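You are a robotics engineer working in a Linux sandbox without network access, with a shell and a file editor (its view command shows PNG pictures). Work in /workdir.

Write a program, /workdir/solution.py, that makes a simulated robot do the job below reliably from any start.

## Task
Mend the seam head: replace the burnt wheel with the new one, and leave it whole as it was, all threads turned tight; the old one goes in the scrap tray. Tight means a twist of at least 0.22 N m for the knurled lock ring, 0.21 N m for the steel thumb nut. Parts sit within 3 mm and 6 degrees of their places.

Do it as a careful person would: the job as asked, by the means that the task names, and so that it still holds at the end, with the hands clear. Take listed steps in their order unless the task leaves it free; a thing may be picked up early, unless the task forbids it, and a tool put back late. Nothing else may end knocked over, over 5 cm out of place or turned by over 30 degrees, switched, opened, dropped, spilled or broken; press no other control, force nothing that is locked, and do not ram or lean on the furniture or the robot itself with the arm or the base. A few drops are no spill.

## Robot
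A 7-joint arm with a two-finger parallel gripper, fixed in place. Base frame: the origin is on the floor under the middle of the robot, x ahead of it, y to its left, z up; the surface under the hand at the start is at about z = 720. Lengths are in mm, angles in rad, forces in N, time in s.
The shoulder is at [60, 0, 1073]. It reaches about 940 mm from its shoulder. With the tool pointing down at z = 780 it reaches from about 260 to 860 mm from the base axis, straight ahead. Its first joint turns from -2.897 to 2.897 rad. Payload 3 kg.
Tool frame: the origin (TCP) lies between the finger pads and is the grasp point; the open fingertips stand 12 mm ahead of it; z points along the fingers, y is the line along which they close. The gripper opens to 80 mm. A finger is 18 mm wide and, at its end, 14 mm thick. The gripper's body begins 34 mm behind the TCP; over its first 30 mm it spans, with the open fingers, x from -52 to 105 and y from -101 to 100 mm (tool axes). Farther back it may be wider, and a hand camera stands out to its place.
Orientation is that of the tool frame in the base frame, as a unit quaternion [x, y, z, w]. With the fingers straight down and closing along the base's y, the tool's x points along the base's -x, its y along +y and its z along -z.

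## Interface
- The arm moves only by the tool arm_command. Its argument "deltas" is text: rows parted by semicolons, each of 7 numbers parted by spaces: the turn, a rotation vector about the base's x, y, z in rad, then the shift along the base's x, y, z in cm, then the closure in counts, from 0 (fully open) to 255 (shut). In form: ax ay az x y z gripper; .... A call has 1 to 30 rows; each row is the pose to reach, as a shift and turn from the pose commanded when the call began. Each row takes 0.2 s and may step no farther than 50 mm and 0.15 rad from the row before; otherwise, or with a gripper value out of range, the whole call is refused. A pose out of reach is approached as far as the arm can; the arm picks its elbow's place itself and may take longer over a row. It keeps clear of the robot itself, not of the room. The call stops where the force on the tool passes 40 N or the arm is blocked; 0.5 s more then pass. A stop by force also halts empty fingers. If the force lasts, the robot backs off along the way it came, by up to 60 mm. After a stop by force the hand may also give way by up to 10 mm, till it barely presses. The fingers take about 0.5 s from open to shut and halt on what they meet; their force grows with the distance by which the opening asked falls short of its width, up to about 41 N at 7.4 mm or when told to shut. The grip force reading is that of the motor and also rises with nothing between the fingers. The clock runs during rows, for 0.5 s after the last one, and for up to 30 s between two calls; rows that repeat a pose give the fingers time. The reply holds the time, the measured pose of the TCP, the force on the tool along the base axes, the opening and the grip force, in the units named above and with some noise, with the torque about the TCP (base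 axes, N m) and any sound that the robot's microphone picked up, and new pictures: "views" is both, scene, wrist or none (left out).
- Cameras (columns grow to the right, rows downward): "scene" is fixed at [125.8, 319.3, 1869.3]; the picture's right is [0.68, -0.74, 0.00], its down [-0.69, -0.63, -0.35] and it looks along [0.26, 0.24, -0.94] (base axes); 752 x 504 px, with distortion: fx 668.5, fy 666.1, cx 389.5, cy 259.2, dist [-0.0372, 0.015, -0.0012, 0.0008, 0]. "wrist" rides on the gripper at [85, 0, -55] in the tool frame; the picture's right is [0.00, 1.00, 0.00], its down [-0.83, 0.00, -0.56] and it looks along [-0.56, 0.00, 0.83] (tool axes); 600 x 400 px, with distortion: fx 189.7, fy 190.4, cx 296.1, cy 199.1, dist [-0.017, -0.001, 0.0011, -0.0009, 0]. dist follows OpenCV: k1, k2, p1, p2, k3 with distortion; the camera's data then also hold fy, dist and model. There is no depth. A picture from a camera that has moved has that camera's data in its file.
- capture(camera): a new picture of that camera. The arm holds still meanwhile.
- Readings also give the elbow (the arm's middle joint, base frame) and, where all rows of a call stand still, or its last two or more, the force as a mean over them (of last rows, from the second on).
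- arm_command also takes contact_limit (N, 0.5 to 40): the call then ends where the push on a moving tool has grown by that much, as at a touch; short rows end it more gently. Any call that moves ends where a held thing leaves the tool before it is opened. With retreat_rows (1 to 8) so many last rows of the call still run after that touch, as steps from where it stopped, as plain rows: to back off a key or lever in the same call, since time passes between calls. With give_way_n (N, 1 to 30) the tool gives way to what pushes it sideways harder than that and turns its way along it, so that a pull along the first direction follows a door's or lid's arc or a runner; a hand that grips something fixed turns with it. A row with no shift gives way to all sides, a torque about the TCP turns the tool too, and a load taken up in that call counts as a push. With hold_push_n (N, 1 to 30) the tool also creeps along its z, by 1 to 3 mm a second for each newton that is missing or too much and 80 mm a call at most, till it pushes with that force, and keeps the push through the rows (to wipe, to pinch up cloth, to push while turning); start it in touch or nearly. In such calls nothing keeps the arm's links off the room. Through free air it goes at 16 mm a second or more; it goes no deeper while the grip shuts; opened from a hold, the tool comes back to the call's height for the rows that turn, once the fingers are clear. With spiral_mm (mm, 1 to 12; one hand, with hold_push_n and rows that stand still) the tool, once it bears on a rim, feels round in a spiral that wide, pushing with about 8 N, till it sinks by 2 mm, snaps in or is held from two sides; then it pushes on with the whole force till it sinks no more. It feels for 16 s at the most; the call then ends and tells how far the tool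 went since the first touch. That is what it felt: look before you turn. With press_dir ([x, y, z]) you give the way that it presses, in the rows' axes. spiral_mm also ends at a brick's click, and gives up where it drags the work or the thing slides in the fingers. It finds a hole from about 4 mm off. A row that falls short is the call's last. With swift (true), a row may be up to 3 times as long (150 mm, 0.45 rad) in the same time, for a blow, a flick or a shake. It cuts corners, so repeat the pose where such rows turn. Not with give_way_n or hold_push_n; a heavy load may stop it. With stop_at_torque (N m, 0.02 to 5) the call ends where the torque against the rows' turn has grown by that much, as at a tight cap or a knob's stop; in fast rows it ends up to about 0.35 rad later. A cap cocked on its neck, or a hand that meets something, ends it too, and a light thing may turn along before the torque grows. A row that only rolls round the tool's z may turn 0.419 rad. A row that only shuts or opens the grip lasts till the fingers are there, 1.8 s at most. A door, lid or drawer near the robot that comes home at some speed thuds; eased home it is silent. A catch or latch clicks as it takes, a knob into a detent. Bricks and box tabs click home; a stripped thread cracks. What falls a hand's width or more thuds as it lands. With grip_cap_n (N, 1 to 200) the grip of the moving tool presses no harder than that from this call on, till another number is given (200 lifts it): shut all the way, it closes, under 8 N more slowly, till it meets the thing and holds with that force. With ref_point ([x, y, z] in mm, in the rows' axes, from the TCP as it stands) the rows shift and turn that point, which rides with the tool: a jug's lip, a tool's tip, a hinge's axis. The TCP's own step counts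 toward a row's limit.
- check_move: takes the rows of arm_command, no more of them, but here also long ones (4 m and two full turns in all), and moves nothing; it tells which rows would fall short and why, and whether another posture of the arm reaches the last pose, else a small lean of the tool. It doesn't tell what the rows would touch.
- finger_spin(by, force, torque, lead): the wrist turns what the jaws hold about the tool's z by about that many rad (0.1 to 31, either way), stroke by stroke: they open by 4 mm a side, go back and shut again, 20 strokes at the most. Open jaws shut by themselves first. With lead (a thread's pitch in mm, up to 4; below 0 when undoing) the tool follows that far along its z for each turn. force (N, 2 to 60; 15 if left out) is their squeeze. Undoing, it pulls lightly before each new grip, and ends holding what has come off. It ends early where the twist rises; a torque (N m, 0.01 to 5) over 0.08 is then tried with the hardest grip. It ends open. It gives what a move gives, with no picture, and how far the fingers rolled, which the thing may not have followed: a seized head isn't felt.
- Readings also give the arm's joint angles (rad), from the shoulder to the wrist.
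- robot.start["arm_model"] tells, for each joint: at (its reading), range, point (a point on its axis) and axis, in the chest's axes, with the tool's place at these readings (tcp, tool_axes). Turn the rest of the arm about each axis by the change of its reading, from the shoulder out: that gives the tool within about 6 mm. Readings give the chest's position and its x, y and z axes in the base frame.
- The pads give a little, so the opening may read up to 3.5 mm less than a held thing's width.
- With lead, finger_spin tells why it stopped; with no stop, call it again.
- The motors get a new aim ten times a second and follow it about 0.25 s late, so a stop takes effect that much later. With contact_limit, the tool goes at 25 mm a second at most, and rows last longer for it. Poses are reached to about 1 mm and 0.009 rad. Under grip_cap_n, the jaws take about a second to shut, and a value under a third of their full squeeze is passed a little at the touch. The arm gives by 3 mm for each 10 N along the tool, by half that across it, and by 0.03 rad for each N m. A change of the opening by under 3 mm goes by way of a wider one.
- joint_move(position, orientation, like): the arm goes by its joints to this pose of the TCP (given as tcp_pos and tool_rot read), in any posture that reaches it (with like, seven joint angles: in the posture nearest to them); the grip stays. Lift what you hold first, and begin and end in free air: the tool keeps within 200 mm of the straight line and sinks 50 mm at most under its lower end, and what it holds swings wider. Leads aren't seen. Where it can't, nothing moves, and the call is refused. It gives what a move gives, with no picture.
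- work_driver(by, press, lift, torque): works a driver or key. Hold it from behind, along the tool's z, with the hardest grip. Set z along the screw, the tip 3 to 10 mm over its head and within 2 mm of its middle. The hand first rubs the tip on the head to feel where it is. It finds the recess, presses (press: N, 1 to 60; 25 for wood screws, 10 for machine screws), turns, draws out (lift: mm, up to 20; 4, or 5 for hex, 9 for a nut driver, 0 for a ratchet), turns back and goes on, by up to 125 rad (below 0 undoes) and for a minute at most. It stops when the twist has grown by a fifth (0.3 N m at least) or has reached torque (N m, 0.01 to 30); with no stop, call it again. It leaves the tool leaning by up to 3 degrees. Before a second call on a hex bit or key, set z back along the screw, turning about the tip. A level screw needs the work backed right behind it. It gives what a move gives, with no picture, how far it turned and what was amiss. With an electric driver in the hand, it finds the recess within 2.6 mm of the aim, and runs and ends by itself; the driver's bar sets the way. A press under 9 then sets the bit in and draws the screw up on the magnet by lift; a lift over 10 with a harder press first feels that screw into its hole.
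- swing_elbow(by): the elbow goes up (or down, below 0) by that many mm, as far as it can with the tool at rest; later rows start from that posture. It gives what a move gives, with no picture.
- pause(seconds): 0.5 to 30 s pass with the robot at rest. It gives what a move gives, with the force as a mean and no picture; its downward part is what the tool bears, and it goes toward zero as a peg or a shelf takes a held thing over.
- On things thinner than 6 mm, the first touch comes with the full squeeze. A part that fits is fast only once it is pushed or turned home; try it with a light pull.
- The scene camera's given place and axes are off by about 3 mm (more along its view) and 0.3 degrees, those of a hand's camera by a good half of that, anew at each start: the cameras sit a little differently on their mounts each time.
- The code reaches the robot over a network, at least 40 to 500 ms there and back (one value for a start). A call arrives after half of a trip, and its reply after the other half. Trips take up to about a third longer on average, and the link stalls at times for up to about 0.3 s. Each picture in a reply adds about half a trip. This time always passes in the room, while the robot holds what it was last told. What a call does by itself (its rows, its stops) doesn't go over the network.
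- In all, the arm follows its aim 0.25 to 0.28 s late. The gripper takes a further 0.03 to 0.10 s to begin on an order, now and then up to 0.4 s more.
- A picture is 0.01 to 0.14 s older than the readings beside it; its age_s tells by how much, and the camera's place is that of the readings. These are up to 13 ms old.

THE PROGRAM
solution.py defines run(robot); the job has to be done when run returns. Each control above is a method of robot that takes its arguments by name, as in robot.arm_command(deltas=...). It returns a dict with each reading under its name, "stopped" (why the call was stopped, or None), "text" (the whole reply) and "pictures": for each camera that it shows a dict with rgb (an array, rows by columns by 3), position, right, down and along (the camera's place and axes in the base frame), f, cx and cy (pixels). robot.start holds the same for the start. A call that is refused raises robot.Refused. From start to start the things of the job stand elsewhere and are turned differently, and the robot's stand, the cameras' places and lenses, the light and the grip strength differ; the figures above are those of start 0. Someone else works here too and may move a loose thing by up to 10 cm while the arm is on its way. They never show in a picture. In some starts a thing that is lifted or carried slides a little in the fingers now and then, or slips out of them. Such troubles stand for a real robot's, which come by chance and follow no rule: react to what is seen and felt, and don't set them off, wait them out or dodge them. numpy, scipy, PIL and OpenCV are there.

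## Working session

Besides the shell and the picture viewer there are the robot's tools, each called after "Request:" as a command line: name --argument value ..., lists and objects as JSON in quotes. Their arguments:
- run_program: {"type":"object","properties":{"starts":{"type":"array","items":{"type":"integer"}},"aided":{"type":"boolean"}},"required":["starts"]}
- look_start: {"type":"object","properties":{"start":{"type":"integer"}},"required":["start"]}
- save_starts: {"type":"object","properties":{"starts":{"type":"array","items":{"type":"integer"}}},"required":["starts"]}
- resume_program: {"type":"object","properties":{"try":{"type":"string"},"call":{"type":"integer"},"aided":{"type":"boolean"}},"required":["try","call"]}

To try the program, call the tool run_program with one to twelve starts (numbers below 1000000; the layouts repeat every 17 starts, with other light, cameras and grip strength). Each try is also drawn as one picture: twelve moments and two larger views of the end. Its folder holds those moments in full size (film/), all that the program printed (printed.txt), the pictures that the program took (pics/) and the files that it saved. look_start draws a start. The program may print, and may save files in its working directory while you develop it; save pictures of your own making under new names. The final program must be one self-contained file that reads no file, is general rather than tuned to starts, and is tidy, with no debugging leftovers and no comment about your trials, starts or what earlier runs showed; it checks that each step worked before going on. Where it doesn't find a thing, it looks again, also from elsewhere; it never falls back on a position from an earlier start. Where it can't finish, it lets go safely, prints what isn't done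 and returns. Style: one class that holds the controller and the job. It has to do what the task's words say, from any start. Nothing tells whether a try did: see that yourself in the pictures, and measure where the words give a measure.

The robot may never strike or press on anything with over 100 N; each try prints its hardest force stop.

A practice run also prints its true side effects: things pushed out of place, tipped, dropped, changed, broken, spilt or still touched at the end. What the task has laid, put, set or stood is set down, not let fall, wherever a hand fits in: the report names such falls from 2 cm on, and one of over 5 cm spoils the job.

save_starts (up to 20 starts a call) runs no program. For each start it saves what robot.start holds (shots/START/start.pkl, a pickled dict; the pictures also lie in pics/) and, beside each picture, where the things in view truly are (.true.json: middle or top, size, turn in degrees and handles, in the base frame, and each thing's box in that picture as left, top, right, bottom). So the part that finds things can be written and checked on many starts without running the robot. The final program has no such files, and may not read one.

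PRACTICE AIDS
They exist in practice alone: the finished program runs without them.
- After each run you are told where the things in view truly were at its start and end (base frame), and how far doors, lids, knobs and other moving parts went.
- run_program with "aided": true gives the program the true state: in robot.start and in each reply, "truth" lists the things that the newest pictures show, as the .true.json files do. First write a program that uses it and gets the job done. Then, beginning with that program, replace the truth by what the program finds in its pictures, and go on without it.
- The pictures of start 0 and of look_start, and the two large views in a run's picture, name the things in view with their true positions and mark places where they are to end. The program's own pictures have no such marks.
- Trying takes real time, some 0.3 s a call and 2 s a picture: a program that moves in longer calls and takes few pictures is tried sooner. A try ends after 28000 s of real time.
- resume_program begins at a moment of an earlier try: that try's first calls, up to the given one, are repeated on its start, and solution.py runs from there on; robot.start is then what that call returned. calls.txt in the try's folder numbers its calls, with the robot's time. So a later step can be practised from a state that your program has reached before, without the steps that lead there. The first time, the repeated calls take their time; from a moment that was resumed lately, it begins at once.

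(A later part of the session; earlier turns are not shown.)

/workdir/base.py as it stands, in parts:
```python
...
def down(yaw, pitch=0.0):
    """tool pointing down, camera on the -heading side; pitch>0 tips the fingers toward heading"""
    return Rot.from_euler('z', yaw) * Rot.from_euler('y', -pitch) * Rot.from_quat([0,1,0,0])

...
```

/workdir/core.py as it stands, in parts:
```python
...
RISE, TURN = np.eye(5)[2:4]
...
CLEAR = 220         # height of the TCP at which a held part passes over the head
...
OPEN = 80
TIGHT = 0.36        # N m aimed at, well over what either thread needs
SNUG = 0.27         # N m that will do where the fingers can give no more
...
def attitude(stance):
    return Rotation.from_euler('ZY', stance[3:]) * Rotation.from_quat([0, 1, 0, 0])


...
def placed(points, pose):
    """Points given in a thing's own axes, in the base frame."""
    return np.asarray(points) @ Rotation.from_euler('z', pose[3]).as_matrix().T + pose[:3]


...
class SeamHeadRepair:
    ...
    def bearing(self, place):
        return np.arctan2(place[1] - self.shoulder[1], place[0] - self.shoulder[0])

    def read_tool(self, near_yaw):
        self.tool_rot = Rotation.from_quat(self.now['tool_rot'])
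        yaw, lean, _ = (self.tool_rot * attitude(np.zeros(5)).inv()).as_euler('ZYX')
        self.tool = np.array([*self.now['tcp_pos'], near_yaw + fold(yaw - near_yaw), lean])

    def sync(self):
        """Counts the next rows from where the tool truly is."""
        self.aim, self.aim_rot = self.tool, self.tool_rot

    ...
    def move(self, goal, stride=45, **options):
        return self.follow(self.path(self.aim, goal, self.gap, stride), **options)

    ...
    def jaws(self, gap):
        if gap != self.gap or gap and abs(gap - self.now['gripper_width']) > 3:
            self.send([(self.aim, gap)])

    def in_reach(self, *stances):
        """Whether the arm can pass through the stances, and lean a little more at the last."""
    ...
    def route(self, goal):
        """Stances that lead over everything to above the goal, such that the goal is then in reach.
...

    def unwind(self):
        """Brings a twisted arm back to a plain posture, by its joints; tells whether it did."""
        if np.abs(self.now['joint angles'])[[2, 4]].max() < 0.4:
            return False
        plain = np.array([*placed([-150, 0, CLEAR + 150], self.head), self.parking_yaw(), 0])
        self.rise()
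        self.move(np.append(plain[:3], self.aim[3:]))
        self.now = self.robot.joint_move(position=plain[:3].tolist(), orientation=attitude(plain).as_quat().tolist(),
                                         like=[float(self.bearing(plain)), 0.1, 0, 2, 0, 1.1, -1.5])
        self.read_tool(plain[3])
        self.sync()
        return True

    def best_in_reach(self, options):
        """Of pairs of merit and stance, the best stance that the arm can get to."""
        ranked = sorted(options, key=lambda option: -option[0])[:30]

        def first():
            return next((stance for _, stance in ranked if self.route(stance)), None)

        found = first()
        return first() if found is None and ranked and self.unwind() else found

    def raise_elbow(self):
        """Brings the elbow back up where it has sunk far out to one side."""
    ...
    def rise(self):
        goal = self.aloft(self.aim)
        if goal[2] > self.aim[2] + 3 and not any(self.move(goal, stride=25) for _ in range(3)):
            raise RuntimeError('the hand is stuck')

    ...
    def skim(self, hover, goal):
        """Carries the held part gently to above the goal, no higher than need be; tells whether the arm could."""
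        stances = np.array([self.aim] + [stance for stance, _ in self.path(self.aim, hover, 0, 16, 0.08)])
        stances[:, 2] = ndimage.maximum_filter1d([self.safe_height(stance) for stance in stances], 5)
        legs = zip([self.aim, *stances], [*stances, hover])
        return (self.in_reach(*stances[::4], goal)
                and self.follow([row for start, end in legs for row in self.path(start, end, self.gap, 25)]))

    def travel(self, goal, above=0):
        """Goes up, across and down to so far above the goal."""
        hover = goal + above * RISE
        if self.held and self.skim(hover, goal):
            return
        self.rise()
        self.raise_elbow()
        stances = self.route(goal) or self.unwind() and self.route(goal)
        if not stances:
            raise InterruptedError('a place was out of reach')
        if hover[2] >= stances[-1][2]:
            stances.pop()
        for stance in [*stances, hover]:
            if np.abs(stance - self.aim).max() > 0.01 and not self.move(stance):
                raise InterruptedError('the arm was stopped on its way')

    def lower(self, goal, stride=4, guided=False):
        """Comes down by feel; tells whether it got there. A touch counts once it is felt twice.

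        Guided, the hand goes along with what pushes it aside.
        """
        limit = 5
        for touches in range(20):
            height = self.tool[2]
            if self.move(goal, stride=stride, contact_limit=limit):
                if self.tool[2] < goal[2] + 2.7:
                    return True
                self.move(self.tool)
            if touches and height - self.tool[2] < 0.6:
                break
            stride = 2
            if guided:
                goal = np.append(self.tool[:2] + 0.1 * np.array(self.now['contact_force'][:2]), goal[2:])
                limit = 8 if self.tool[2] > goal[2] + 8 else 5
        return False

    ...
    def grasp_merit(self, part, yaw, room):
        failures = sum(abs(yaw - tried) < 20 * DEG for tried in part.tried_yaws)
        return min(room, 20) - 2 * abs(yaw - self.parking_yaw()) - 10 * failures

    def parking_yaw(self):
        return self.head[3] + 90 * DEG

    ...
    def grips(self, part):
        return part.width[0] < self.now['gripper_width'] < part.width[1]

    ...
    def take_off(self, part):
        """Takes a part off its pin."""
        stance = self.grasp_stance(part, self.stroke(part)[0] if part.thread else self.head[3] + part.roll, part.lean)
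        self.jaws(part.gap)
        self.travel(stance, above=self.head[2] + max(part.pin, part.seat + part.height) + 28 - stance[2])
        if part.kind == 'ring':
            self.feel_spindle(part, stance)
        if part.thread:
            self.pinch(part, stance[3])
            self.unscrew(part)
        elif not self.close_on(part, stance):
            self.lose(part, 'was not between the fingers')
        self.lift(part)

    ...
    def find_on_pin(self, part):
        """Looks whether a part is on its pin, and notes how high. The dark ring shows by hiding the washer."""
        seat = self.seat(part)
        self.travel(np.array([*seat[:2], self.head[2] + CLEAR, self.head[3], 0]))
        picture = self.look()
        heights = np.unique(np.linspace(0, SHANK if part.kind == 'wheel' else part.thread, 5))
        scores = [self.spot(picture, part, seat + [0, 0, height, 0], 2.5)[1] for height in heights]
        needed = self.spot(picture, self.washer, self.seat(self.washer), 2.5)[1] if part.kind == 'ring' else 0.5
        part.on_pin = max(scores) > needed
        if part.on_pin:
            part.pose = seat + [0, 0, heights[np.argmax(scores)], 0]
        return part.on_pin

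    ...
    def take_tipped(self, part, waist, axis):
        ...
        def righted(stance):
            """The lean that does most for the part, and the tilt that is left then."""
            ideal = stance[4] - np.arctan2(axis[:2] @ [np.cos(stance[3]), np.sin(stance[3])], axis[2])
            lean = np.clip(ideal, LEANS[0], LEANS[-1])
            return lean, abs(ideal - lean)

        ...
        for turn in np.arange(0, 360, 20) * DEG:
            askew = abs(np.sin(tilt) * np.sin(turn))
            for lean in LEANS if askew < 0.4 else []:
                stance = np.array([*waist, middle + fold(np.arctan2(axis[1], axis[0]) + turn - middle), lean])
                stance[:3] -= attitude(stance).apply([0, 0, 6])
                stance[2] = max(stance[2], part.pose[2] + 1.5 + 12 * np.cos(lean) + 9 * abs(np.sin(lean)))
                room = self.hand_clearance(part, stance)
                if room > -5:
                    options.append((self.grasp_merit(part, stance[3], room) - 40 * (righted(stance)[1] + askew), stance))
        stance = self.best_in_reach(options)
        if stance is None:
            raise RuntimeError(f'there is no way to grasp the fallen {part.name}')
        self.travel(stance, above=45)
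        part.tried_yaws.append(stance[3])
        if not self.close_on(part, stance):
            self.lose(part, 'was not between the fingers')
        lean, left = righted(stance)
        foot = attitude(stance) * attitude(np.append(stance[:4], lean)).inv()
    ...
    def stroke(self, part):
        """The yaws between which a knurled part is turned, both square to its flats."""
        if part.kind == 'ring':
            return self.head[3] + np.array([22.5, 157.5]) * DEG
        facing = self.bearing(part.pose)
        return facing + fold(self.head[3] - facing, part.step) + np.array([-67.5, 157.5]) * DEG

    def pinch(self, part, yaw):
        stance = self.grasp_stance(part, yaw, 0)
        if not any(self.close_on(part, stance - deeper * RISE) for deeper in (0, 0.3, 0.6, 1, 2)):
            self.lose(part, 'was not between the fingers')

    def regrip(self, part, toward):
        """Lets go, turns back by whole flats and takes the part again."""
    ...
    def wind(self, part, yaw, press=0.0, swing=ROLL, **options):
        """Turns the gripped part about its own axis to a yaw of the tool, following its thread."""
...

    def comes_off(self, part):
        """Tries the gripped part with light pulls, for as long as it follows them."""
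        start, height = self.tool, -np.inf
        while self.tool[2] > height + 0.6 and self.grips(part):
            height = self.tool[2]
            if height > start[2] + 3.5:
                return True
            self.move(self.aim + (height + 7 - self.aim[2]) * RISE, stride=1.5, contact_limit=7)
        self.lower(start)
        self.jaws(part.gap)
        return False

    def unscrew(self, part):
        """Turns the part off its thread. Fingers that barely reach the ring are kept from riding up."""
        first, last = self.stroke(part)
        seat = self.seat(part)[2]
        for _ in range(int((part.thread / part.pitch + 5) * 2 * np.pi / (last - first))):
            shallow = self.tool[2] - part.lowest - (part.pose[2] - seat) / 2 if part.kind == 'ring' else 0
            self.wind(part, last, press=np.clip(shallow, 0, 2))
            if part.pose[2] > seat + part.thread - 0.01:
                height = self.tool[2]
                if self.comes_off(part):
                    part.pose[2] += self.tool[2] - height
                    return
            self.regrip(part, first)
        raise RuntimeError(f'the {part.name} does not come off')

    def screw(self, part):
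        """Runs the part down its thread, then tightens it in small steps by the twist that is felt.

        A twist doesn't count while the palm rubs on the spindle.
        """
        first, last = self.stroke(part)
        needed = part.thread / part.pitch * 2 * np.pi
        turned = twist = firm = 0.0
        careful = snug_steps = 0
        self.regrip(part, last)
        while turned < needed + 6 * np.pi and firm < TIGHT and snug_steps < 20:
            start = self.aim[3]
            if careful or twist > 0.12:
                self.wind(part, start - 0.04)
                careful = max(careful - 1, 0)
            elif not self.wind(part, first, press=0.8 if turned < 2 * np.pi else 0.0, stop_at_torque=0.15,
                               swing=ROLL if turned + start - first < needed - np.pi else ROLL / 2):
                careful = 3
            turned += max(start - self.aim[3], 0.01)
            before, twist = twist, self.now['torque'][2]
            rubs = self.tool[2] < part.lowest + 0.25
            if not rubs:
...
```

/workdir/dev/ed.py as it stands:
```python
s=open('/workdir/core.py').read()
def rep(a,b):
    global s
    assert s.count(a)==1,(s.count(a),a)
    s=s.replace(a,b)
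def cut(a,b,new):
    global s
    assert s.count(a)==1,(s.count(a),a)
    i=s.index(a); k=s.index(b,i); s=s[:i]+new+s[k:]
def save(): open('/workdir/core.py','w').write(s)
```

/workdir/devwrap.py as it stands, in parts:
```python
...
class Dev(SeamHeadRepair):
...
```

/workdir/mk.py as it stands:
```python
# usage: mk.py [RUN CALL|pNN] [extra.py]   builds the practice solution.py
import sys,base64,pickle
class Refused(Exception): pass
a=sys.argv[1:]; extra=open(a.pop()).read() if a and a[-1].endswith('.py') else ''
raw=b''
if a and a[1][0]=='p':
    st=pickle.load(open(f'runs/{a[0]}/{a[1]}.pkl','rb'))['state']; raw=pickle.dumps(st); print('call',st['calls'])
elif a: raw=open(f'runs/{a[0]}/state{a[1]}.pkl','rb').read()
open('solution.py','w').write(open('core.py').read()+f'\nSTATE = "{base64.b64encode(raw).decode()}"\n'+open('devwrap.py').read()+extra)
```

```bash
cd /workdir && ./lg 029_start17 300 380 200 | cut -c1-150 | grep -v -E "spot|PIC|travel"; echo; ./lg 025_start21 140 175 200 | cut -c1-150 | grep -v -E "spot|PIC|travel"
```

```text
300 683.7 take_off/unscrew/regrip [565.1 565.3 853.5 67.6 -0.5] e [-0.1 -0.4 1.3 -0.3 -0.5] F [2.5,-0.7,1.6] Tz -0.01 w 40.4 41.1
301 686.1 take_off/unscrew/wind [565.7 565.8 853.6 202.3 -0. ] e [0.2 -0.2 1.3 -0.4 -0. ] F [5.7,-0.9,1.9] Tz 0.02 w 40.4 41.2
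302 688.0 take_off/unscrew/comes_off [565.6 565.7 854.9 202.3 -0. ] e [0.1 -0.3 -5.4 -0.4 -0. ] F [5.8,2.0,-0.9] Tz 0.01 w 40.4 40.9 ST 5
303 689.0 ff/unscrew/comes_off/lower [565.8 565.6 853.6 202.7 -0.2] e [0.3 -0.4 1.3 0.1 -0.2] F [7.2,3.6,-0.9] Tz 0.04 w 40.4 41.1
304 691.1 off/unscrew/comes_off/jaws [565.7 565.8 853.4 202.7 -0.2] e [0.2 -0.2 1.1 0.1 -0.2] F [0.0,0.5,-0.3] Tz 0.01 w 54.2 0.1
305 695.3 take_off/unscrew/regrip [565.1 565.3 853.1 67.8 -0.4] e [-0.1 -0.4 0.9 0.1 -0.4] F [4.2,0.9,-1.2] Tz 0.01 w 40.3 41.0
306 697.7 take_off/unscrew/wind [565.8 565.8 854.5 202.7 0.1] e [0.2 -0.1 2.2 0.1 0.1] F [7.7,2.9,0.3] Tz -0.05 w 40.3 40.9
307 699.5 take_off/unscrew/comes_off [565.4 565.6 855.5 202.7 -0. ] e [-0.2 -0.3 -4.8 0.1 -0. ] F [4.5,1.3,-1.9] Tz -0.01 w 40.3 40.9 ST 5
308 700.5 ff/unscrew/comes_off/lower [565.6 565.6 853.3 202.6 -0.1] e [-0. -0.3 1. -0. -0.1] F [5.9,0.4,0.0] Tz 0.03 w 40.3 41.2
309 702.2 off/unscrew/comes_off/jaws [565.5 565.6 852.9 202.6 -0.1] e [-0.1 -0.3 0.6 -0. -0.1] F [-0.2,0.1,0.4] Tz 0.0 w 54.6 0.1
310 705.8 take_off/unscrew/regrip [565.2 565.4 852.5 67.6 -0.6] e [-0.1 -0.3 0.3 -0. -0.6] F [5.3,-0.1,0.7] Tz -0.01 w 40.2 41.2
311 708.2 take_off/unscrew/wind [565.4 565.6 852.5 203. 0.2] e [-0.2 -0.2 0.2 0.3 0.2] F [5.4,-0.2,0.5] Tz 0.02 w 40.2 41.3
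312 710.5 take_off/unscrew/comes_off [565.1 565.9 858.2 202.8 -0.1] e [-0.5 0.1 -2.1 0.2 -0.1] F [3.1,-2.1,-1.3] Tz -0.01 w 40.2 41.1 ST 6
313 712.1 ff/unscrew/comes_off/lower [565.8 565.7 852.4 202.8 -0.1] e [0.2 -0.1 0.1 0.2 -0.1] F [2.5,-0.3,0.7] Tz -0.05 w 40.2 41.1 ST 2
314 713.5 ff/unscrew/comes_off/lower [565.8 565.7 852.4 202.3 -0.1] e [0.2 -0.1 0.1 -0.4 -0.1] F [1.5,-0.2,-0.1] Tz -0.01 w 40.2 41.5 ST 1
315 715.0 off/unscrew/comes_off/jaws [565.7 565.6 853.7 202.8 -0.1] e [-0.1 -0.1 1.3 0.6 0. ] F [0.1,-0.3,-1.2] Tz 0.0 w 54.5 0.0
316 718.7 take_off/unscrew/regrip [565.7 565.8 852.6 68.2 -0.2] e [0.4 0.2 0.4 0.4 -0.2] F [1.4,-2.7,0.3] Tz -0.01 w 40.5 41.2
317 721.0 take_off/unscrew/wind [562.9 566.2 852.4 168.4 0.1] e [-1.9 0.4 0.1 -34.2 0.1] F [-1.8,-1.0,1.8] Tz -0.41 w 41.6 40.6 ST 8
318 722.7 take_off/unscrew/comes_off [562.8 566.3 852.4 168.1 0.1] e [-0.1 0.1 -8. -0.3 0. ] F [-0.8,0.4,-0.8] Tz -0.44 w 41.7 41.4 ST 4
319 723.8 ff/unscrew/comes_off/lower [562.8 566.3 852.4 168.1 0.1] e [-0.1 0.1 0. -0.3 0. ] F [-0.9,0.1,0.4] Tz -0.56 w 41.7 41.5
320 725.0 off/unscrew/comes_off/jaws [564.3 566.4 852.6 169.6 0.1] e [1.4 0.2 0.2 1.2 -0. ] F [-0.4,1.2,0.0] Tz -0.02 w 53.4 0.1
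321 728.8 take_off/unscrew/regrip [566. 566.6 853. 80.3 -0. ] e [0.7 1. 0.8 0.8 -0. ] F [-0.3,-0.5,0.7] Tz 0.0 w 42.4 41.1
322 731.1 take_off/unscrew/wind [564.7 565.3 853.7 203.7 0. ] e [0.6 -0.4 1.4 1. 0. ] F [0.1,-2.2,2.2] Tz -0.03 w 40.2 41.0
323 733.0 take_off/unscrew/comes_off [564.7 565.3 853.7 203.8 0. ] e [0.6 -0.4 -6.6 1.1 0. ] F [0.1,-1.0,0.1] Tz 0.05 w 40.2 40.7 ST 5
324 734.2 ff/unscrew/comes_off/lower [564.7 565.3 853.7 203.7 0. ] e [0.6 -0.4 1.4 1. 0. ] F [-0.9,-0.2,0.3] Tz -0.02 w 40.2 41.5 ST 1
325 735.4 ff/unscrew/comes_off/lower [564.7 565.3 853.7 203.7 0. ] e [0.6 -0.4 1.4 1. 0. ] F [0.2,-0.2,-0.6] Tz -0.03 w 40.2 40.7 ST 1
326 736.6 off/unscrew/comes_off/jaws [564.6 566.7 853.6 203.7 0. ] e [-0.1 1.4 -0.1 0. 0. ] F [0.2,-0.7,0.5] Tz -0.02 w 54.2 0.0
327 740.3 take_off/unscrew/regrip [565.9 566.2 852.6 68.7 -0.2] e [0.4 0.6 0.4 -0. -0.2] F [4.1,1.8,0.4] Tz 0.0 w 40.2 40.7
328 742.5 take_off/unscrew/wind [553.9 571.3 852.6 150.7 -0.2] e [-10.9 5.8 0.3 -52. -0.2] F [-2.8,-3.1,3.5] Tz -0.17 w 40.7 40.7 ST 7
329 744.4 take_off/unscrew/comes_off [553.9 571.3 852.6 150.8 -0.3] e [0. 0. -8. 0.1 -0.1] F [-1.3,-3.8,0.5] Tz -0.04 w 40.6 40.8 ST 5
330 745.5 ff/unscrew/comes_off/lower [553.8 571.3 852.6 150.8 -0.2] e [-0.1 0. 0. 0.1 -0. ] F [-4.9,-3.5,1.7] Tz -0.16 w 40.6 41.2
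331 747.2 off/unscrew/comes_off/jaws [553.8 571.4 852.6 150.8 -0.2] e [-0.1 0.1 0. 0.1 -0. ] F [0.6,-0.1,1.0] Tz -0.03 w 53.6 0.1
332 750.5 take_off/unscrew/regrip [565.5 566.3 851.4 105.5 0.1] e [0. 0.7 -0.8 -0.3 0.1] F [-1.5,2.0,0.1] Tz -0.01 w 42.4 41.2
333 752.6 take_off/unscrew/wind [570.8 565. 851.2 174.7 0.3] e [6. -0.5 -0.2 -27.9 0.3] F [-1.3,0.5,0.6] Tz -0.22 w 42.8 40.1 ST 6
334 753.8 take_off/unscrew/comes_off [570.8 565. 851.2 174.6 0.3] e [0. 0. -8. -0.1 -0. ] F [0.6,2.0,0.4] Tz -0.21 w 42.8 40.1 ST 2
335 754.9 ff/unscrew/comes_off/lower [570.9 565. 851.2 174.5 0.3] e [0.1 0. 0. -0.2 0. ] F [-0.4,-0.2,-2.4] Tz -0.34 w 42.8 40.3
336 756.4 off/unscrew/comes_off/jaws [570.2 564.8 851.9 175. 0.3] e [-0.6 -0.2 0.7 0.2 0. ] F [-0.5,-0.2,-0.3] Tz -0.01 w 53.6 0.0
337 760.2 take_off/unscrew/regrip [565.7 566. 852.5 85.2 -0.1] e [0.2 0.4 0.3 0.3 -0.1] F [0.1,0.8,0.9] Tz 0.01 w 42.9 41.4
338 763.2 take_off/unscrew/wind [592.7 551.1 854.3 157.4 1.2] e [27.7 -14.5 2. -45.2 1.2] F [11.0,-6.1,0.0] Tz 0.03 w 0.2 25.8 ST 7
339 764.9 take_off/unscrew/comes_off [592.4 550.8 855.7 157.6 1.2] e [-0.3 -0.3 -6.6 0.2 0. ] F [1.2,-0.7,0.4] Tz 0.04 w 0.2 26.4 ST 4
340 766.0 ff/unscrew/comes_off/lower [592.5 551.1 855.4 157.4 1.3] e [-0.2 0. 1.1 0. 0.1] F [2.3,-1.5,1.6] Tz -0.01 w 0.2 25.3
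341 767.4 off/unscrew/comes_off/jaws [592.1 551.7 855.2 157.5 1.2] e [-0.6 0.6 0.9 0.1 0. ] F [1.0,-0.5,0.2] Tz 0.0 w 54.0 0.1
342 771.2 take_off/unscrew/regrip [565.5 564.8 851.7 67.2 0.1] e [0. -0.8 -0.5 -0.4 0.1] F [2.0,-3.1,0.0] Tz 0.03 w 42.6 41.5
343 773.6 take_off/unscrew/wind [566.1 566.2 852. 202.8 0.2] e [0.1 0. 0.3 0.2 0.2] F [1.8,-0.2,1.2] Tz 0.0 w 42.6 40.9
344 775.7 take_off/unscrew/comes_off [565.5 566.2 858. 202.5 0.1] e [-0.5 0. -1.7 -0.2 0.1] F [1.7,-0.1,-2.5] Tz 0.02 w 42.6 40.4
345 779.2 take_off/lift [565.8 566.7 909. 202.4 0.2] e [-0.2 0.5 0.3 -0.3 0.2] F [-0.4,0.1,-0.7] Tz 0.01 w 0.0 31.8 ST 10: the held thing left the too
!!! Trying again: the knurled lock ring slipped out.
346 780.8 jaws [566. 566.8 909.9 202.4 0.2] e [0.2 0.1 0.9 0. 0. ] F [0.6,1.2,0.3] Tz 0.01 w 53.9 0.1
347 782.0 recover/rise [565.6 565.8 941.6 202.4 0.2] e [-0.2 -0.9 0.4 0. 0. ] F [0.2,-0.1,-0.5] Tz 0.02 w 53.9 0.1
348 783.3 recover/jaws [565.4 566.1 941.8 202.4 0.2] e [-0.4 -0.6 0.6 0. 0. ] F [-0.1,-0.6,0.6] Tz 0.03 w 79.7 0.1
352 790.7 take_off/jaws [565. 565.6 941.2 45.2 -0.1] e [0.2 0.3 0. 0. -0.1] F [-0.1,0.3,-0.4] Tz -0.01 w 53.8 0.0
356 797.5 ake_off/feel_spindle/lower [564.6 565.6 853.5 67.7 -0.1] e [-0.2 0.3 0.3 0. -0.1] F [-0.3,-1.0,-0.5] Tz 0.02 w 53.8 0.1
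357 800.3 ake_off/feel_spindle/lower [564.3 565.2 847.8 67.7 -0.1] e [-0.5 -0.1 5.6 0. -0.1] F [0.5,-0.2,0.8] Tz -0.01 w 53.8 0.1 ST 10
358 801.8 ake_off/feel_spindle/lower [564.8 565.1 847.8 67.8 -0.1] e [-0. -0.2 5.6 0.2 -0.1] F [-0.3,0.2,1.2] Tz -0.02 w 53.8 0.0 ST 3
359 802.8 take_off/feel_spindle [565.4 564.6 850.1 67.8 0.1] e [0.6 -0.5 -0.7 0. 0.2] F [-0.5,0.1,-0.3] Tz -0.02 w 53.8 0.2
360 803.9 e_off/pinch/close_on/lower [565.2 564.6 851.2 67.8 0.1] e [0.4 -0.7 -1. 0.2 0.1] F [0.8,-0.3,0.4] Tz -0.03 w 53.8 0.0
361 806.4 ke_off/pinch/close_on/jaws [565.3 564.6 851.2 67.4 0.1] e [0.5 -0.7 -1. -0.2 0.1] F [0.0,0.1,0.5] Tz -0.03 w 42.5 40.6
362 808.6 take_off/unscrew/wind [564.8 566.2 852.5 155.5 0.4] e [-0.2 0.1 1.3 -47.1 0.4] F [-0.1,-1.2,0.5] Tz 0.03 w 43.0 40.8 ST 8
363 810.3 take_off/unscrew/comes_off [564.7 566.2 852.5 155.3 0.4] e [-0.1 0. -8. -0.2 0. ] F [0.4,-0.3,-1.2] Tz 0.03 w 43.0 40.9 ST 4
364 811.4 ff/unscrew/comes_off/lower [564.7 566.2 852.5 155.4 0.5] e [-0.1 0. 0. -0.1 0.1] F [2.3,3.1,-0.4] Tz -0.01 w 43.0 40.4
365 814.0 off/unscrew/comes_off/jaws [564.6 565.9 851.4 155.4 0.3] e [-0.2 -0.3 -1.1 -0.1 -0.1] F [0.3,-0.2,0.3] Tz 0.02 w 53.8 0.1
366 817.7 take_off/unscrew/regrip [565.5 565.3 852. 65.3 0. ] e [0.7 0. -0.2 -0.2 0. ] F [1.5,-2.5,0.3] Tz -0.01 w 42.6 40.8
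367 820.7 take_off/unscrew/wind [556.1 563.2 850.6 192.7 -0.5] e [-8.2 -2.5 -1.4 -9.9 -0.5] F [-3.7,-4.6,1.9] Tz -0.05 w 42.4 37.9 ST 8
368 822.2 take_off/unscrew/comes_off [551.7 562.4 851.1 192.5 -1.3] e [-4.4 -0.8 -7.5 -0.2 -0.8] F [-9.1,-3.2,1.4] Tz -0.02 w 38.9 38.7 ST 3
369 823.4 ff/unscrew/comes_off/lower [549.1 562. 851.1 192.5 -0.8] e [-7. -1.2 0.5 -0.2 -0.3] F [-9.2,-2.4,1.4] Tz -0.02 w 37.0 39.3 ST 2
370 824.8 ff/unscrew/comes_off/lower [545.8 561.3 850.7 192.5 -0.2] e [-10.3 -1.9 0.1 -0.2 0.3] F [-9.2,-4.0,1.2] Tz -0.03 w 34.0 38.6 ST 3
371 827.4 off/unscrew/comes_off/jaws [548.5 561. 850.9 192.4 -0.1] e [2.7 -0.3 0.2 -0.1 0.1] F [0.1,-0.7,-0.5] Tz 0.02 w 54.2 0.0
372 831.1 take_off/unscrew/regrip [566.2 563.5 852.4 102.3 0.1] e [3.1 -0.1 0.2 -0.1 0.1] F [-0.1,0.1,0.5] Tz 0.0 w 41.8 41.1
373 833.1 take_off/unscrew/wind [567.1 566. 853. 202.8 0.6] e [4.5 -0.7 0.7 0.2 0.6] F [-0.7,1.0,-0.4] Tz -0.03 w 40.4 40.6
374 835.2 take_off/unscrew/comes_off [565.7 566.4 861. 202.7 0.6] e [3.1 -0.3 0.7 0.1 0.6] F [1.3,-1.3,-0.7] Tz 0.0 w 40.4 40.8
 HELD 375 knurled lock ring [-1.64 -0.53 12.18] tilt 1 yaw 0.0
375 838.0 take_off/lift [564.6 567.1 907.2 202.7 0.6] e [2. 0.4 -0.1 0.1 0.6] F [0.2,0.4,-2.0] Tz -0.01 w 40.4 40.8
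 GRIP knurled lock ring True 0.82 [-3.16 0.21 19.58] 157.6 0.7 err [-1.37 0.26 0.98] yaw 44.7 tilt 1
 LOCATE water swivel True [564.77 366.46 721.19 0.79] err [-0.23 -0.54 1.19] yaw 0.3 tilt 0
 LOCATE right thumb nut False [395.65 507.96 721.19 -0.39] 
 LOCATE new wheel False [468.2 422.93 721.19 1.6 ] 

140 296.6 ake_off/feel_spindle/lower [700. 1.1 847.6 22.6 0.1] e [-0.3 0.5 3.6 0. 0.1] F [-1.1,0.6,1.8] Tz -0.04 w 54.1 0.0 ST 2
141 297.5 take_off/feel_spindle [699.4 1.8 850.9 22.6 0.1] e [-0.6 0.7 0.3 0. 0. ] F [-0.7,-0.6,0.1] Tz -0.01 w 54.1 0.0
142 298.4 e_off/pinch/close_on/lower [699.9 1.2 848.6 22.6 0.1] e [-0.4 0.6 0. 0. 0.1] F [1.3,-1.3,-0.4] Tz 0.0 w 54.1 0.1
143 299.9 ke_off/pinch/close_on/jaws [700.5 0.2 848.9 22.5 0. ] e [0.2 -0.4 0.3 -0.1 0. ] F [1.6,-2.2,0.0] Tz -0.01 w 40.0 38.3
144 302.1 take_off/unscrew/wind [699.4 0.2 849.8 157.6 -0.1] e [-0.9 -0.8 0.3 0.1 -0.1] F [-4.0,-1.7,0.5] Tz 0.04 w 40.0 38.5
145 304.8 take_off/unscrew/regrip [700.4 0. 852.3 22.3 -0.2] e [0.3 -0.3 0.9 -0.4 -0.2] F [1.1,0.1,0.4] Tz 0.03 w 54.4 0.1
146 305.6 egrip/pinch/close_on/lower [700.4 0.1 850.2 22.8 -0. ] e [0.3 -0.2 1.3 0.2 -0. ] F [-0.1,-0.4,0.1] Tz -0.01 w 54.4 0.0
147 307.2 regrip/pinch/close_on/jaws [700.6 0.1 849.8 22.6 -0.1] e [0.5 -0.2 0.9 -0. -0.1] F [0.2,-0.2,0.2] Tz -0.07 w 40.3 37.6
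148 309.5 take_off/unscrew/wind [699.5 0.6 852.6 145.9 0.1] e [-0.4 -0.1 2.2 -11.6 0.1] F [-5.4,-5.9,5.6] Tz 0.29 w 15.5 36.4 ST 8: the held thing lef
149 312.0 take_off/unscrew/regrip [700.6 0.6 851.1 54.3 -0.2] e [0.6 0.4 -0.6 -1.7 -0.2] F [-0.2,-0.5,0.1] Tz 0.01 w 53.7 0.0
150 312.9 egrip/pinch/close_on/lower [700.5 0.4 849.2 54.7 -0.1] e [0.5 0.2 -0. -1.3 -0.1] F [0.2,0.5,-0.8] Tz 0.01 w 53.7 0.0
151 314.4 regrip/pinch/close_on/jaws [700.4 0.3 849. 54.7 -0.1] e [0.4 0.1 -0.2 -1.3 -0.1] F [0.4,0.4,-0.1] Tz 0.0 w 42.9 37.9
152 316.3 take_off/unscrew/wind [699.4 0.6 849. 156.3 0.1] e [-0.4 0.1 -0.4 -1.2 0.1] F [-5.6,-0.9,2.9] Tz 0.02 w 42.9 37.7
153 319.4 take_off/unscrew/regrip [700.5 -0.2 851.2 19.7 0.1] e [0.5 -0.4 -0.8 -1.6 0.1] F [0.2,-0.2,0.3] Tz 0.04 w 54.1 0.0
154 320.2 egrip/pinch/close_on/lower [700.3 -0.1 848.8 20.2 0.2] e [0.3 -0.3 -0.7 -1.2 0.2] F [-0.4,1.3,-0.4] Tz -0.01 w 54.1 0.1
155 321.8 regrip/pinch/close_on/jaws [700.2 0.1 848.9 20.2 0.2] e [0.2 -0.1 -0.6 -1.2 0.2] F [-0.1,-0.2,-0.4] Tz 0.0 w 42.9 38.1
156 324.0 take_off/unscrew/wind [699.6 -0.1 849.7 156.2 0. ] e [-0.3 -0.4 0.2 -1.3 0. ] F [-5.0,0.5,3.3] Tz -0.05 w 42.9 38.0
157 327.0 take_off/unscrew/regrip [699.9 0.9 851.7 19.7 0.1] e [-0.1 0.9 -0.6 -1.5 0.1] F [0.3,0.2,0.9] Tz 0.04 w 53.8 0.1
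158 327.8 egrip/pinch/close_on/lower [700.2 0.7 848.6 19.9 0.1] e [0.2 0.7 -1.2 -1.3 0.1] F [-0.3,-1.3,0.5] Tz 0.02 w 53.8 0.0
159 329.6 regrip/pinch/close_on/jaws [700.4 -0. 849. 19.9 0.1] e [0.4 -0. -0.8 -1.3 0.1] F [-0.5,-0.6,0.2] Tz 0.01 w 42.3 37.9
160 331.8 take_off/unscrew/wind [699.6 0.3 849.5 156.3 0.2] e [-0.1 -0. -0.1 -1.2 0.2] F [-2.4,-0.5,1.0] Tz 0.05 w 42.3 38.2
161 334.7 take_off/unscrew/regrip [700. 0.6 852.6 20. -0.1] e [0. 0.6 -0.1 -1.3 -0.1] F [0.3,1.0,0.0] Tz -0.01 w 53.8 0.0
162 335.5 egrip/pinch/close_on/lower [699.7 0.5 849.5 19.9 -0.1] e [-0.3 0.5 -0.7 -1.4 -0.1] F [-1.2,-0.2,0.6] Tz 0.02 w 53.8 0.2
163 337.1 regrip/pinch/close_on/jaws [699.9 0. 849.9 19.9 -0.1] e [-0.1 -0. -0.3 -1.4 -0.1] F [1.3,-2.5,0.4] Tz 0.04 w 42.5 38.2
164 339.3 take_off/unscrew/wind [699.9 0.1 850.2 156.2 0.2] e [-0.1 0.1 -0.3 -1.3 0.2] F [-0.7,-0.5,0.5] Tz 0.07 w 42.5 38.2
165 341.8 take_off/unscrew/regrip [699.3 0.2 852.4 19.3 -0.2] e [-0.6 0.2 -0.6 -1.9 -0.2] F [-0.2,-0.9,-0.2] Tz -0.03 w 54.4 0.0
166 342.6 egrip/pinch/close_on/lower [699.5 0.9 850. 19.8 -0.1] e [-0.4 0.9 -0.5 -1.4 -0.1] F [0.1,0.1,-0.5] Tz 0.03 w 54.4 0.1
167 344.2 regrip/pinch/close_on/jaws [699.6 -0.3 850. 19.8 -0.2] e [-0.3 -0.3 -0.5 -1.4 -0.2] F [2.1,-2.2,-0.2] Tz 0.05 w 42.0 37.9
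168 346.5 take_off/unscrew/wind [700.2 -0.1 850.7 156.5 0.1] e [-0.2 -0.2 0.1 -1.1 0.1] F [2.2,-3.3,-0.2] Tz 0.02 w 41.8 37.9
169 351.0 take_off/unscrew/regrip [699.8 -0.2 849.5 20. 0. ] e [-0.1 -0.2 -1.3 -1.4 0. ] F [2.0,-1.5,-0.4] Tz -0.01 w 41.8 38.2
170 353.3 take_off/unscrew/wind [700.1 -0.1 850.2 156.5 0. ] e [0. -0.1 0.1 -1.1 0. ] F [-1.0,-1.2,2.2] Tz 0.02 w 41.9 36.9
171 357.5 take_off/unscrew/regrip [700.1 -0. 850.7 20.4 -0.1] e [0.2 0.1 -0.1 -1.1 -0.1] F [-0.1,0.2,0.1] Tz 0.04 w 40.2 33.6
172 359.7 take_off/unscrew/wind [699.7 0.1 851.2 156.2 0. ] e [-0. 0.1 -0.1 -1.3 0. ] F [0.2,-2.3,3.2] Tz 0.0 w 40.2 34.5
173 363.9 take_off/unscrew/regrip [700.4 0.2 850.3 19.8 -0.2] e [0.5 0.2 -0.5 -1.4 -0.2] F [2.6,1.2,-0.7] Tz 0.05 w 40.1 38.1
174 366.3 take_off/unscrew/wind [699.4 0.3 851. 156.3 0.1] e [0. 0.2 0.1 -1.2 0.1] F [-3.7,-1.2,0.9] Tz -0.03 w 39.9 38.0
175 370.5 take_off/unscrew/regrip [700. -0.2 850.3 19.8 0. ] e [0.1 -0.2 -0.5 -1.5 0. ] F [0.0,-0.4,-0.2] Tz 0.0 w 40.2 38.2
```

```bash
cd /workdir && cat > dev/e31.py <<'EOF'
exec(open('/workdir/dev/ed.py').read())
rep("if part.kind == 'ring' else 0.5\n", "if part.kind == 'ring' else 0.45\n")
rep("TIGHT = 0.36 ", "TIGHT = 0.33 ")
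rep("self.wind(part, start - 0.04)", "self.wind(part, start - (0.04 if twist < 0.25 else 0.025))")
rep("snug_steps < 20", "snug_steps < 30")
cut("    def travel(self, goal, above=0):", "    def lower(", '''    def fly(self, hover, goal):
        """Goes over everything to above the goal."""
        self.rise()
        self.raise_elbow()
        stances = self.route(goal) or self.unwind() and self.route(goal)
        if not stances:
            raise InterruptedError('a place was out of reach')
        if hover[2] >= stances[-1][2]:
            stances.pop()
        for stance in [*stances, hover]:
            if np.abs(stance - self.aim).max() > 0.01 and not self.move(stance):
                raise InterruptedError('the arm was stopped on its way')

    def travel(self, goal, above=0):
        """Goes to so far above the goal, and comes again if the arm arrives too twisted to go on down."""
        hover = goal + above * RISE
        if not (self.held and self.skim(hover, goal)):
            self.fly(hover, goal)
        if goal[4] > 0.1 and not self.in_reach(goal) and self.unwind():
            self.fly(hover, goal)

''')
cut("    def comes_off(self, part):", "    def screw(", '''    def comes_off(self, part):
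        """Tries the gripped part with light pulls, for as long as it follows them; lets go if it holds."""
        start, height = self.tool, -np.inf
        while self.tool[2] > height + 0.6 and self.grips(part):
            height = self.tool[2]
            if height > start[2] + 3.5:
                part.pose[2] = self.seat(part)[2] + part.thread + height - start[2]
                return True
            self.move(self.aim + (height + 7 - self.aim[2]) * RISE, stride=1.5, contact_limit=7)
        self.lower(start)
        self.jaws(part.gap)
        return False

    def unscrew(self, part):
        """Turns the part until it comes off. Fingers that barely reach the ring are kept from riding up."""
        first, last = self.stroke(part)
        seat = self.seat(part)[2]
        loose = part.pose[2] > seat + part.thread / 3
        self.pinch(part, first)
        if loose:
            if self.comes_off(part):
                return
            self.pinch(part, first)
        for _ in range(int((part.thread / part.pitch + 5) * 2 * np.pi / (last - first))):
            shallow = self.tool[2] - part.lowest - (part.pose[2] - seat) / 2 if part.kind == 'ring' else 0
            self.wind(part, last, press=np.clip(shallow, 0, 2))
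            if (loose or part.pose[2] > seat + part.thread - 0.01) and self.comes_off(part):
                return
            self.regrip(part, first)
        raise RuntimeError(f'the {part.name} does not come off')

''')
rep("""            self.pinch(part, stance[3])
            self.unscrew(part)""", """            self.unscrew(part)""")
rep("""                    options.append((self.grasp_merit(part, stance[3], room) - 40 * (righted(stance)[1] + askew), stance))
""", """                    awry = righted(stance)[1] + askew
                    options.append((self.grasp_merit(part, stance[3], room) - 40 * awry, stance))
""")
save()
EOF
python dev/e31.py && awk 'length>120{print FILENAME": "FNR}' core.py; python -m pyflakes core.py 2>&1 | head; cat > dev/two.py <<'EOF'

_init = Dev.__init__
def _one(s, robot):
    _init(s, robot); s.steps = s.steps[:2]
Dev.__init__ = _one
EOF
python mk.py 030_start36 412 dev/two.py; ls runs | tail -3
```

```text
python3.13: No module named pyflakes
030_start47
030_start49
030_start50
```

Request:
resume_program --try "030_start36" --call 412 --aided true

```text
start 36: the program ran to its end; ended at 782 s after 73 calls; force stops 0; side effects: none; picture: runs/031_start36/film.png
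truly, at the start (base frame, mm): new wheel middle [667.0, 198.0, 731.0], turned 162.0 degrees; clamp flange middle [650.0, 0.0, 808.0], turned -90.0 degrees; water swivel middle [650.0, 0.0, 854.0], turned -90.0 degrees; bearing bridge middle [650.0, 0.0, 873.0], turned -90.0 degrees; knurled lock ring middle [650.0, 0.0, 831.0], turned -90.0 degrees; steel thumb nut middle [650.0, 85.0, 888.0], turned -90.0 degrees; steel thumb nut middle [650.0, -85.0, 888.0], turned -90.0 degrees; burnt wheel middle [650.0, 0.0, 791.0], turned -90.0 degrees; scrap tray top [555.0, -237.0, 724.0], turned -119.0 degrees
truly, at the end (base frame, mm): new wheel middle [650.0, 0.0, 791.0], turned -180.0 degrees; clamp flange middle [650.0, 0.0, 808.0], turned -90.0 degrees; fibre washer middle [370.0, 181.0, 724.0], turned -179.0 degrees; water swivel middle [550.0, 160.0, 732.0], turned -90.0 degrees; bearing bridge middle [411.0, 1.0, 726.0], turned -90.0 degrees; knurled lock ring middle [530.0, 240.0, 727.0], turned -158.0 degrees; steel thumb nut middle [490.0, 82.0, 729.0], turned -67.0 degrees; steel thumb nut middle [490.0, -80.0, 729.0], turned -68.0 degrees; burnt wheel middle [554.0, -236.0, 735.0], turned -176.0 degrees; scrap tray top [555.0, -237.0, 724.0], turned -119.0 degrees
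Stopped: it found no way there; nothing moved.
Not done: fit the fibre washer, fit the knurled lock ring
```

```bash
cd /workdir && ./lg 031_start36 412 490 260 | cut -c1-230 | grep -v -E "spot|PIC" | uniq | head -50; grep -n "joint_move" runs/031_start36/calls.txt | cut -c1-300; grep -l joint_move runs/*/calls.txt | tr '\n' ' '
```

```text
415 732.0 pick_up/travel/fly [370.7 183.5 940.8 120.7 0.1] e [0.2 0. -0.3 0.1 0.1] F [-0.6,0.8,0.0] Tz -0.03 w 79.3 0.1 q [0.073,-0.391,0.511,2.817,0.297,0.686,-1.787]
416 733.9 pick_up/travel/fly [370.7 183.6 940.1 120.7 45.1] e [0.2 0.1 -1. 0.1 0.1] F [-0.2,-0.5,-1.0] Tz 0.01 w 79.3 0.1 q [-0.37,-0.511,1.251,2.73,-0.368,0.846,-1.04]
417 735.5 pick_up/travel/fly [370. 183.6 940.1 90.2 45.2] e [-0.5 0.1 -1. -0. 0.2] F [0.4,1.0,-0.3] Tz 0.0 w 79.3 0.2 q [-0.737,-0.403,1.531,2.505,-0.201,1.192,-0.771]
418 736.8 pick_up/travel/fly [370.4 183.4 786.5 90.3 45.3] e [-0.1 -0.1 -0.4 0.1 0.3] F [-0.4,1.0,0.5] Tz 0.01 w 79.3 0.0 q [-1.325,-0.698,2.208,2.473,0.052,0.852,-0.794]
 LOCATE fibre washer True [370.58 181.32 721.11 -1.57] err [0.58 0.32 1.61] yaw -0.8 tilt 0
421 738.1 pick_up/close_on/jaws [370.7 183. 786. 90.4 45. ] e [0.2 -0.5 -0.9 0.2 0. ] F [0.4,0.0,-0.3] Tz 0.01 w 49.7 0.2
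422 741.3 pick_up/close_on/lower [370.9 183.7 737. 90.4 45. ] e [0.3 0.4 0.1 0.2 0. ] F [-0.2,1.0,-0.6] Tz 0.0 w 49.7 0.0
423 742.2 pick_up/close_on/jaws [370.9 183.6 737.1 90.4 45. ] e [0.3 0.3 0.2 0.2 0. ] F [-0.7,0.6,0.3] Tz -0.02 w 38.7 37.2
 HELD 424 fibre washer [-7.19 -0.18 10.62] tilt 0 yaw -179.0
424 743.2 pick_up/lift [370.8 183.4 746.6 90.4 44.9] e [0.2 0.1 -0.3 0.2 -0.1] F [1.3,-0.1,-0.1] Tz 0.02 w 38.7 37.4
 not in reach [648.06 0.68 831.1 3.14 0.79]
426 745.7 fit/travel/fly/rise [370.4 182.5 941.3 90.4 45. ] e [-0.2 -0.8 0.2 0.2 0. ] F [-1.2,1.1,-0.3] Tz 0.04 w 38.7 37.0 q [-0.733,-0.375,1.522,2.501,-0.225,1.201,-0.757]
428 749.1 fit/travel/fly [648.9 0.7 941. 180.2 44.9] e [0.8 0. -0.1 0.1 -0.1] F [-0.6,0.7,0.0] Tz -0.01 w 38.7 36.3 q [-2.302,-0.527,2.079,2.381,-0.88,-0.567,-2.119]
429 749.9 fit/travel/fly [649. 1.5 919.5 180.2 45. ] e [0.9 0.8 0.4 0.1 -0. ] F [0.5,-0.1,-0.9] Tz 0.01 w 38.7 37.2 q [-2.419,-0.518,2.241,2.41,-0.702,-0.569,-2.309]
 not in reach [648.06 0.68 831.1 3.14 0.79]
431 750.7 fit/travel/unwind/rise [648.5 1.9 940.9 180.2 44.9] e [0.4 1.2 -0.2 0.1 -0.1] F [0.3,-0.9,0.6] Tz -0.02 w 38.7 37.3 q [-2.4,-0.44,2.215,2.417,-0.756,-0.51,-2.297]
432 753.2 fit/travel/unwind [500.3 1.1 1089.8 180.2 45. ] e [-0. 0.2 -1.3 0. -0. ] F [0.3,0.0,-0.6] Tz 0.01 w 38.7 36.6 q [-0.908,-0.463,0.56,2.532,-1.96,-0.492,-1.246]
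!!! Stopped: it found no way there; nothing moved.
!!! Not done: fit the fibre washer,fit the knurled lock ring
 not in reach [370.65 183.45 737.1 1.57 0.79]
 not in reach [430.78 263.34 737.1 1.57 0.79]
 not in reach [370.68 203.45 737.1 1.57 0.79]
 not in reach [470.85 303.27 737.1 1.57 0.79]
 not in reach [390.75 243.41 737.1 1.57 0.79]
 not in reach [410.78 263.38 737.1 1.57 0.79]
 not in reach [550.92 343.14 737.1 1.57 0.79]
470 763.0 withdraw/park/travel/skim [406.7 -155. 790.5 115.2 44.9] e [0.2 0.7 -0.6 -0.1 -0.1] F [-0.3,1.0,-0.3] Tz 0.03 w 38.7 37.0 q [1.614,-0.565,-2.028,2.782,-2.206,1.089,-0.511]
471 765.1 withdraw/park/travel/skim [369.5 -216.5 791.2 90.2 45. ] e [-0.5 0.1 -0.9 0.1 0. ] F [0.3,0.2,-0.3] Tz 0.02 w 38.7 36.9 q [1.536,-0.569,-2.04,2.73,-1.95,1.176,-0.412]
 GRIP fibre washer True 0.97 [-9.19 -0.25 12.54] 180.2 45.0 err [-0.23 1.12 1.34] yaw -1.0 tilt 0
 LOCATE right thumb nut False [489.59 -79.9 721.11 -1.18] 
 LOCATE burnt wheel True [554.97 -235.97 725.11 -1.5 ] err [0.97 0.03 1.11] yaw -0.2 tilt 0
476 772.4 /park/set_down/travel/skim [370.8 184.3 771.9 90.2 45. ] e [0.4 0.8 0.4 0.1 0. ] F [0.9,-0.3,-0.4] Tz -0.01 w 38.7 36.7 q [2.73,-1.005,-2.016,2.342,-1.286,1.662,0.127]
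478 774.2 thdraw/park/set_down/lower [370. 183.9 741.6 90.2 45. ] e [-0.4 0.4 0.1 0.1 0. ] F [1.2,0.0,0.0] Tz 0.02 w 38.7 37.3
479 775.7 thdraw/park/set_down/lower [370.5 184. 736.5 90.2 45. ] e [0.1 0.5 10. 0.1 0. ] F [0.3,0.5,0.5] Tz -0.04 w 38.7 37.0 ST 5
480 776.8 thdraw/park/set_down/lower [370.5 184. 736.5 90.2 45. ] e [0.1 0.5 10. 0.1 0. ] F [-0.1,-1.0,1.2] Tz 0.0 w 38.7 36.8 ST 3
481 778.1 ithdraw/park/set_down/jaws [370.5 184. 736.5 90.2 45. ] e [0. 0. 0. -0.1 -0. ] F [-1.0,0.3,-0.6] Tz 0.01 w 50.0 0.0
482 780.4 ithdraw/park/set_down/rise [370.7 184.5 941.8 90.3 44.8] e [0.2 0.5 0.7 0.1 -0.3] F [0.3,0.2,-1.3] Tz 0.04 w 50.0 0.1
483 781.4 withdraw/jaws [370.5 184.3 940.8 89.7 44.9] e [0. 0.3 -0.3 -0.5 -0.2] F [-0.6,-0.6,-0.1] Tz -0.01 w 61.8 0.1
484 782.3 withdraw [370.2 183.3 1000.7 90.2 44.9] e [-0.3 -0.7 -0.4 -0. -0.2] F [0.1,0.7,-0.2] Tz 0.0 w 61.8 0.0
runs/023_start7/calls.txt runs/025_start17/calls.txt runs/025_start20/calls.txt runs/028_start25/calls.txt runs/030_start29/calls.txt runs/030_start46/calls.txt runs/030_start49/calls.txt 
```

```bash
cd /workdir && cat > dev/e32.py <<'EOF'
exec(open('/workdir/dev/ed.py').read())
cut("    def unwind(self):", "    def best_in_reach(", '''    def unwind(self):
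        """Brings a twisted arm back to a plain posture, as far as it will go; tells whether it was twisted."""
        if np.abs(self.now['joint angles'])[[2, 4]].max() < 0.4:
            return False
        plain = np.array([*placed([-150, 0, CLEAR + 150], self.head), self.parking_yaw(), 0])
        self.rise()
        for start in (np.append(plain[:3], self.aim[3:]), plain, plain - 120 * RISE):
            self.move(start)
            with suppress(self.robot.Refused):
                self.now = self.robot.joint_move(position=plain[:3].tolist(),
                                                 orientation=attitude(plain).as_quat().tolist(),
                                                 like=[float(self.bearing(plain)), 0.1, 0, 2, 0, 1.1, -1.5])
                self.read_tool(plain[3])
                self.sync()
                break
        return True

''')
save()
EOF
python dev/e32.py && python mk.py 030_start36 412 dev/two.py
```

```text
(no output)
```

Request:
resume_program --try "030_start36" --call 412 --aided true

```text
start 36: the program ran to its end; ended at 957 s after 189 calls; force stops 0; side effects: none; picture: runs/032_start36/film.png
truly, at the start (base frame, mm): new wheel middle [667.0, 198.0, 731.0], turned 162.0 degrees; clamp flange middle [650.0, 0.0, 808.0], turned -90.0 degrees; water swivel middle [650.0, 0.0, 854.0], turned -90.0 degrees; bearing bridge middle [650.0, 0.0, 873.0], turned -90.0 degrees; knurled lock ring middle [650.0, 0.0, 831.0], turned -90.0 degrees; steel thumb nut middle [650.0, 85.0, 888.0], turned -90.0 degrees; steel thumb nut middle [650.0, -85.0, 888.0], turned -90.0 degrees; burnt wheel middle [650.0, 0.0, 791.0], turned -90.0 degrees; scrap tray top [555.0, -237.0, 724.0], turned -119.0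 degrees
truly, at the end (base frame, mm): new wheel middle [650.0, 0.0, 791.0], turned -180.0 degrees; clamp flange middle [650.0, 0.0, 808.0], turned -90.0 degrees; water swivel middle [550.0, 160.0, 732.0], turned -90.0 degrees; bearing bridge middle [411.0, 1.0, 726.0], turned -90.0 degrees; knurled lock ring middle [650.0, 0.0, 831.0], turned -128.0 degrees; steel thumb nut middle [490.0, 82.0, 729.0], turned -67.0 degrees; steel thumb nut middle [490.0, -80.0, 729.0], turned -68.0 degrees; burnt wheel middle [554.0, -236.0, 735.0], turned -176.0 degrees; scrap tray top [555.0, -237.0, 724.0], turned -119.0 degrees; leaflet middle [859.0, 99.0, 853.0], turned -96.0 degrees; scrap tray middle [555.0, -237.0, 732.0], turned -119.0 degrees
Trying again: a place was out of reach.
The seam head is mended.
```

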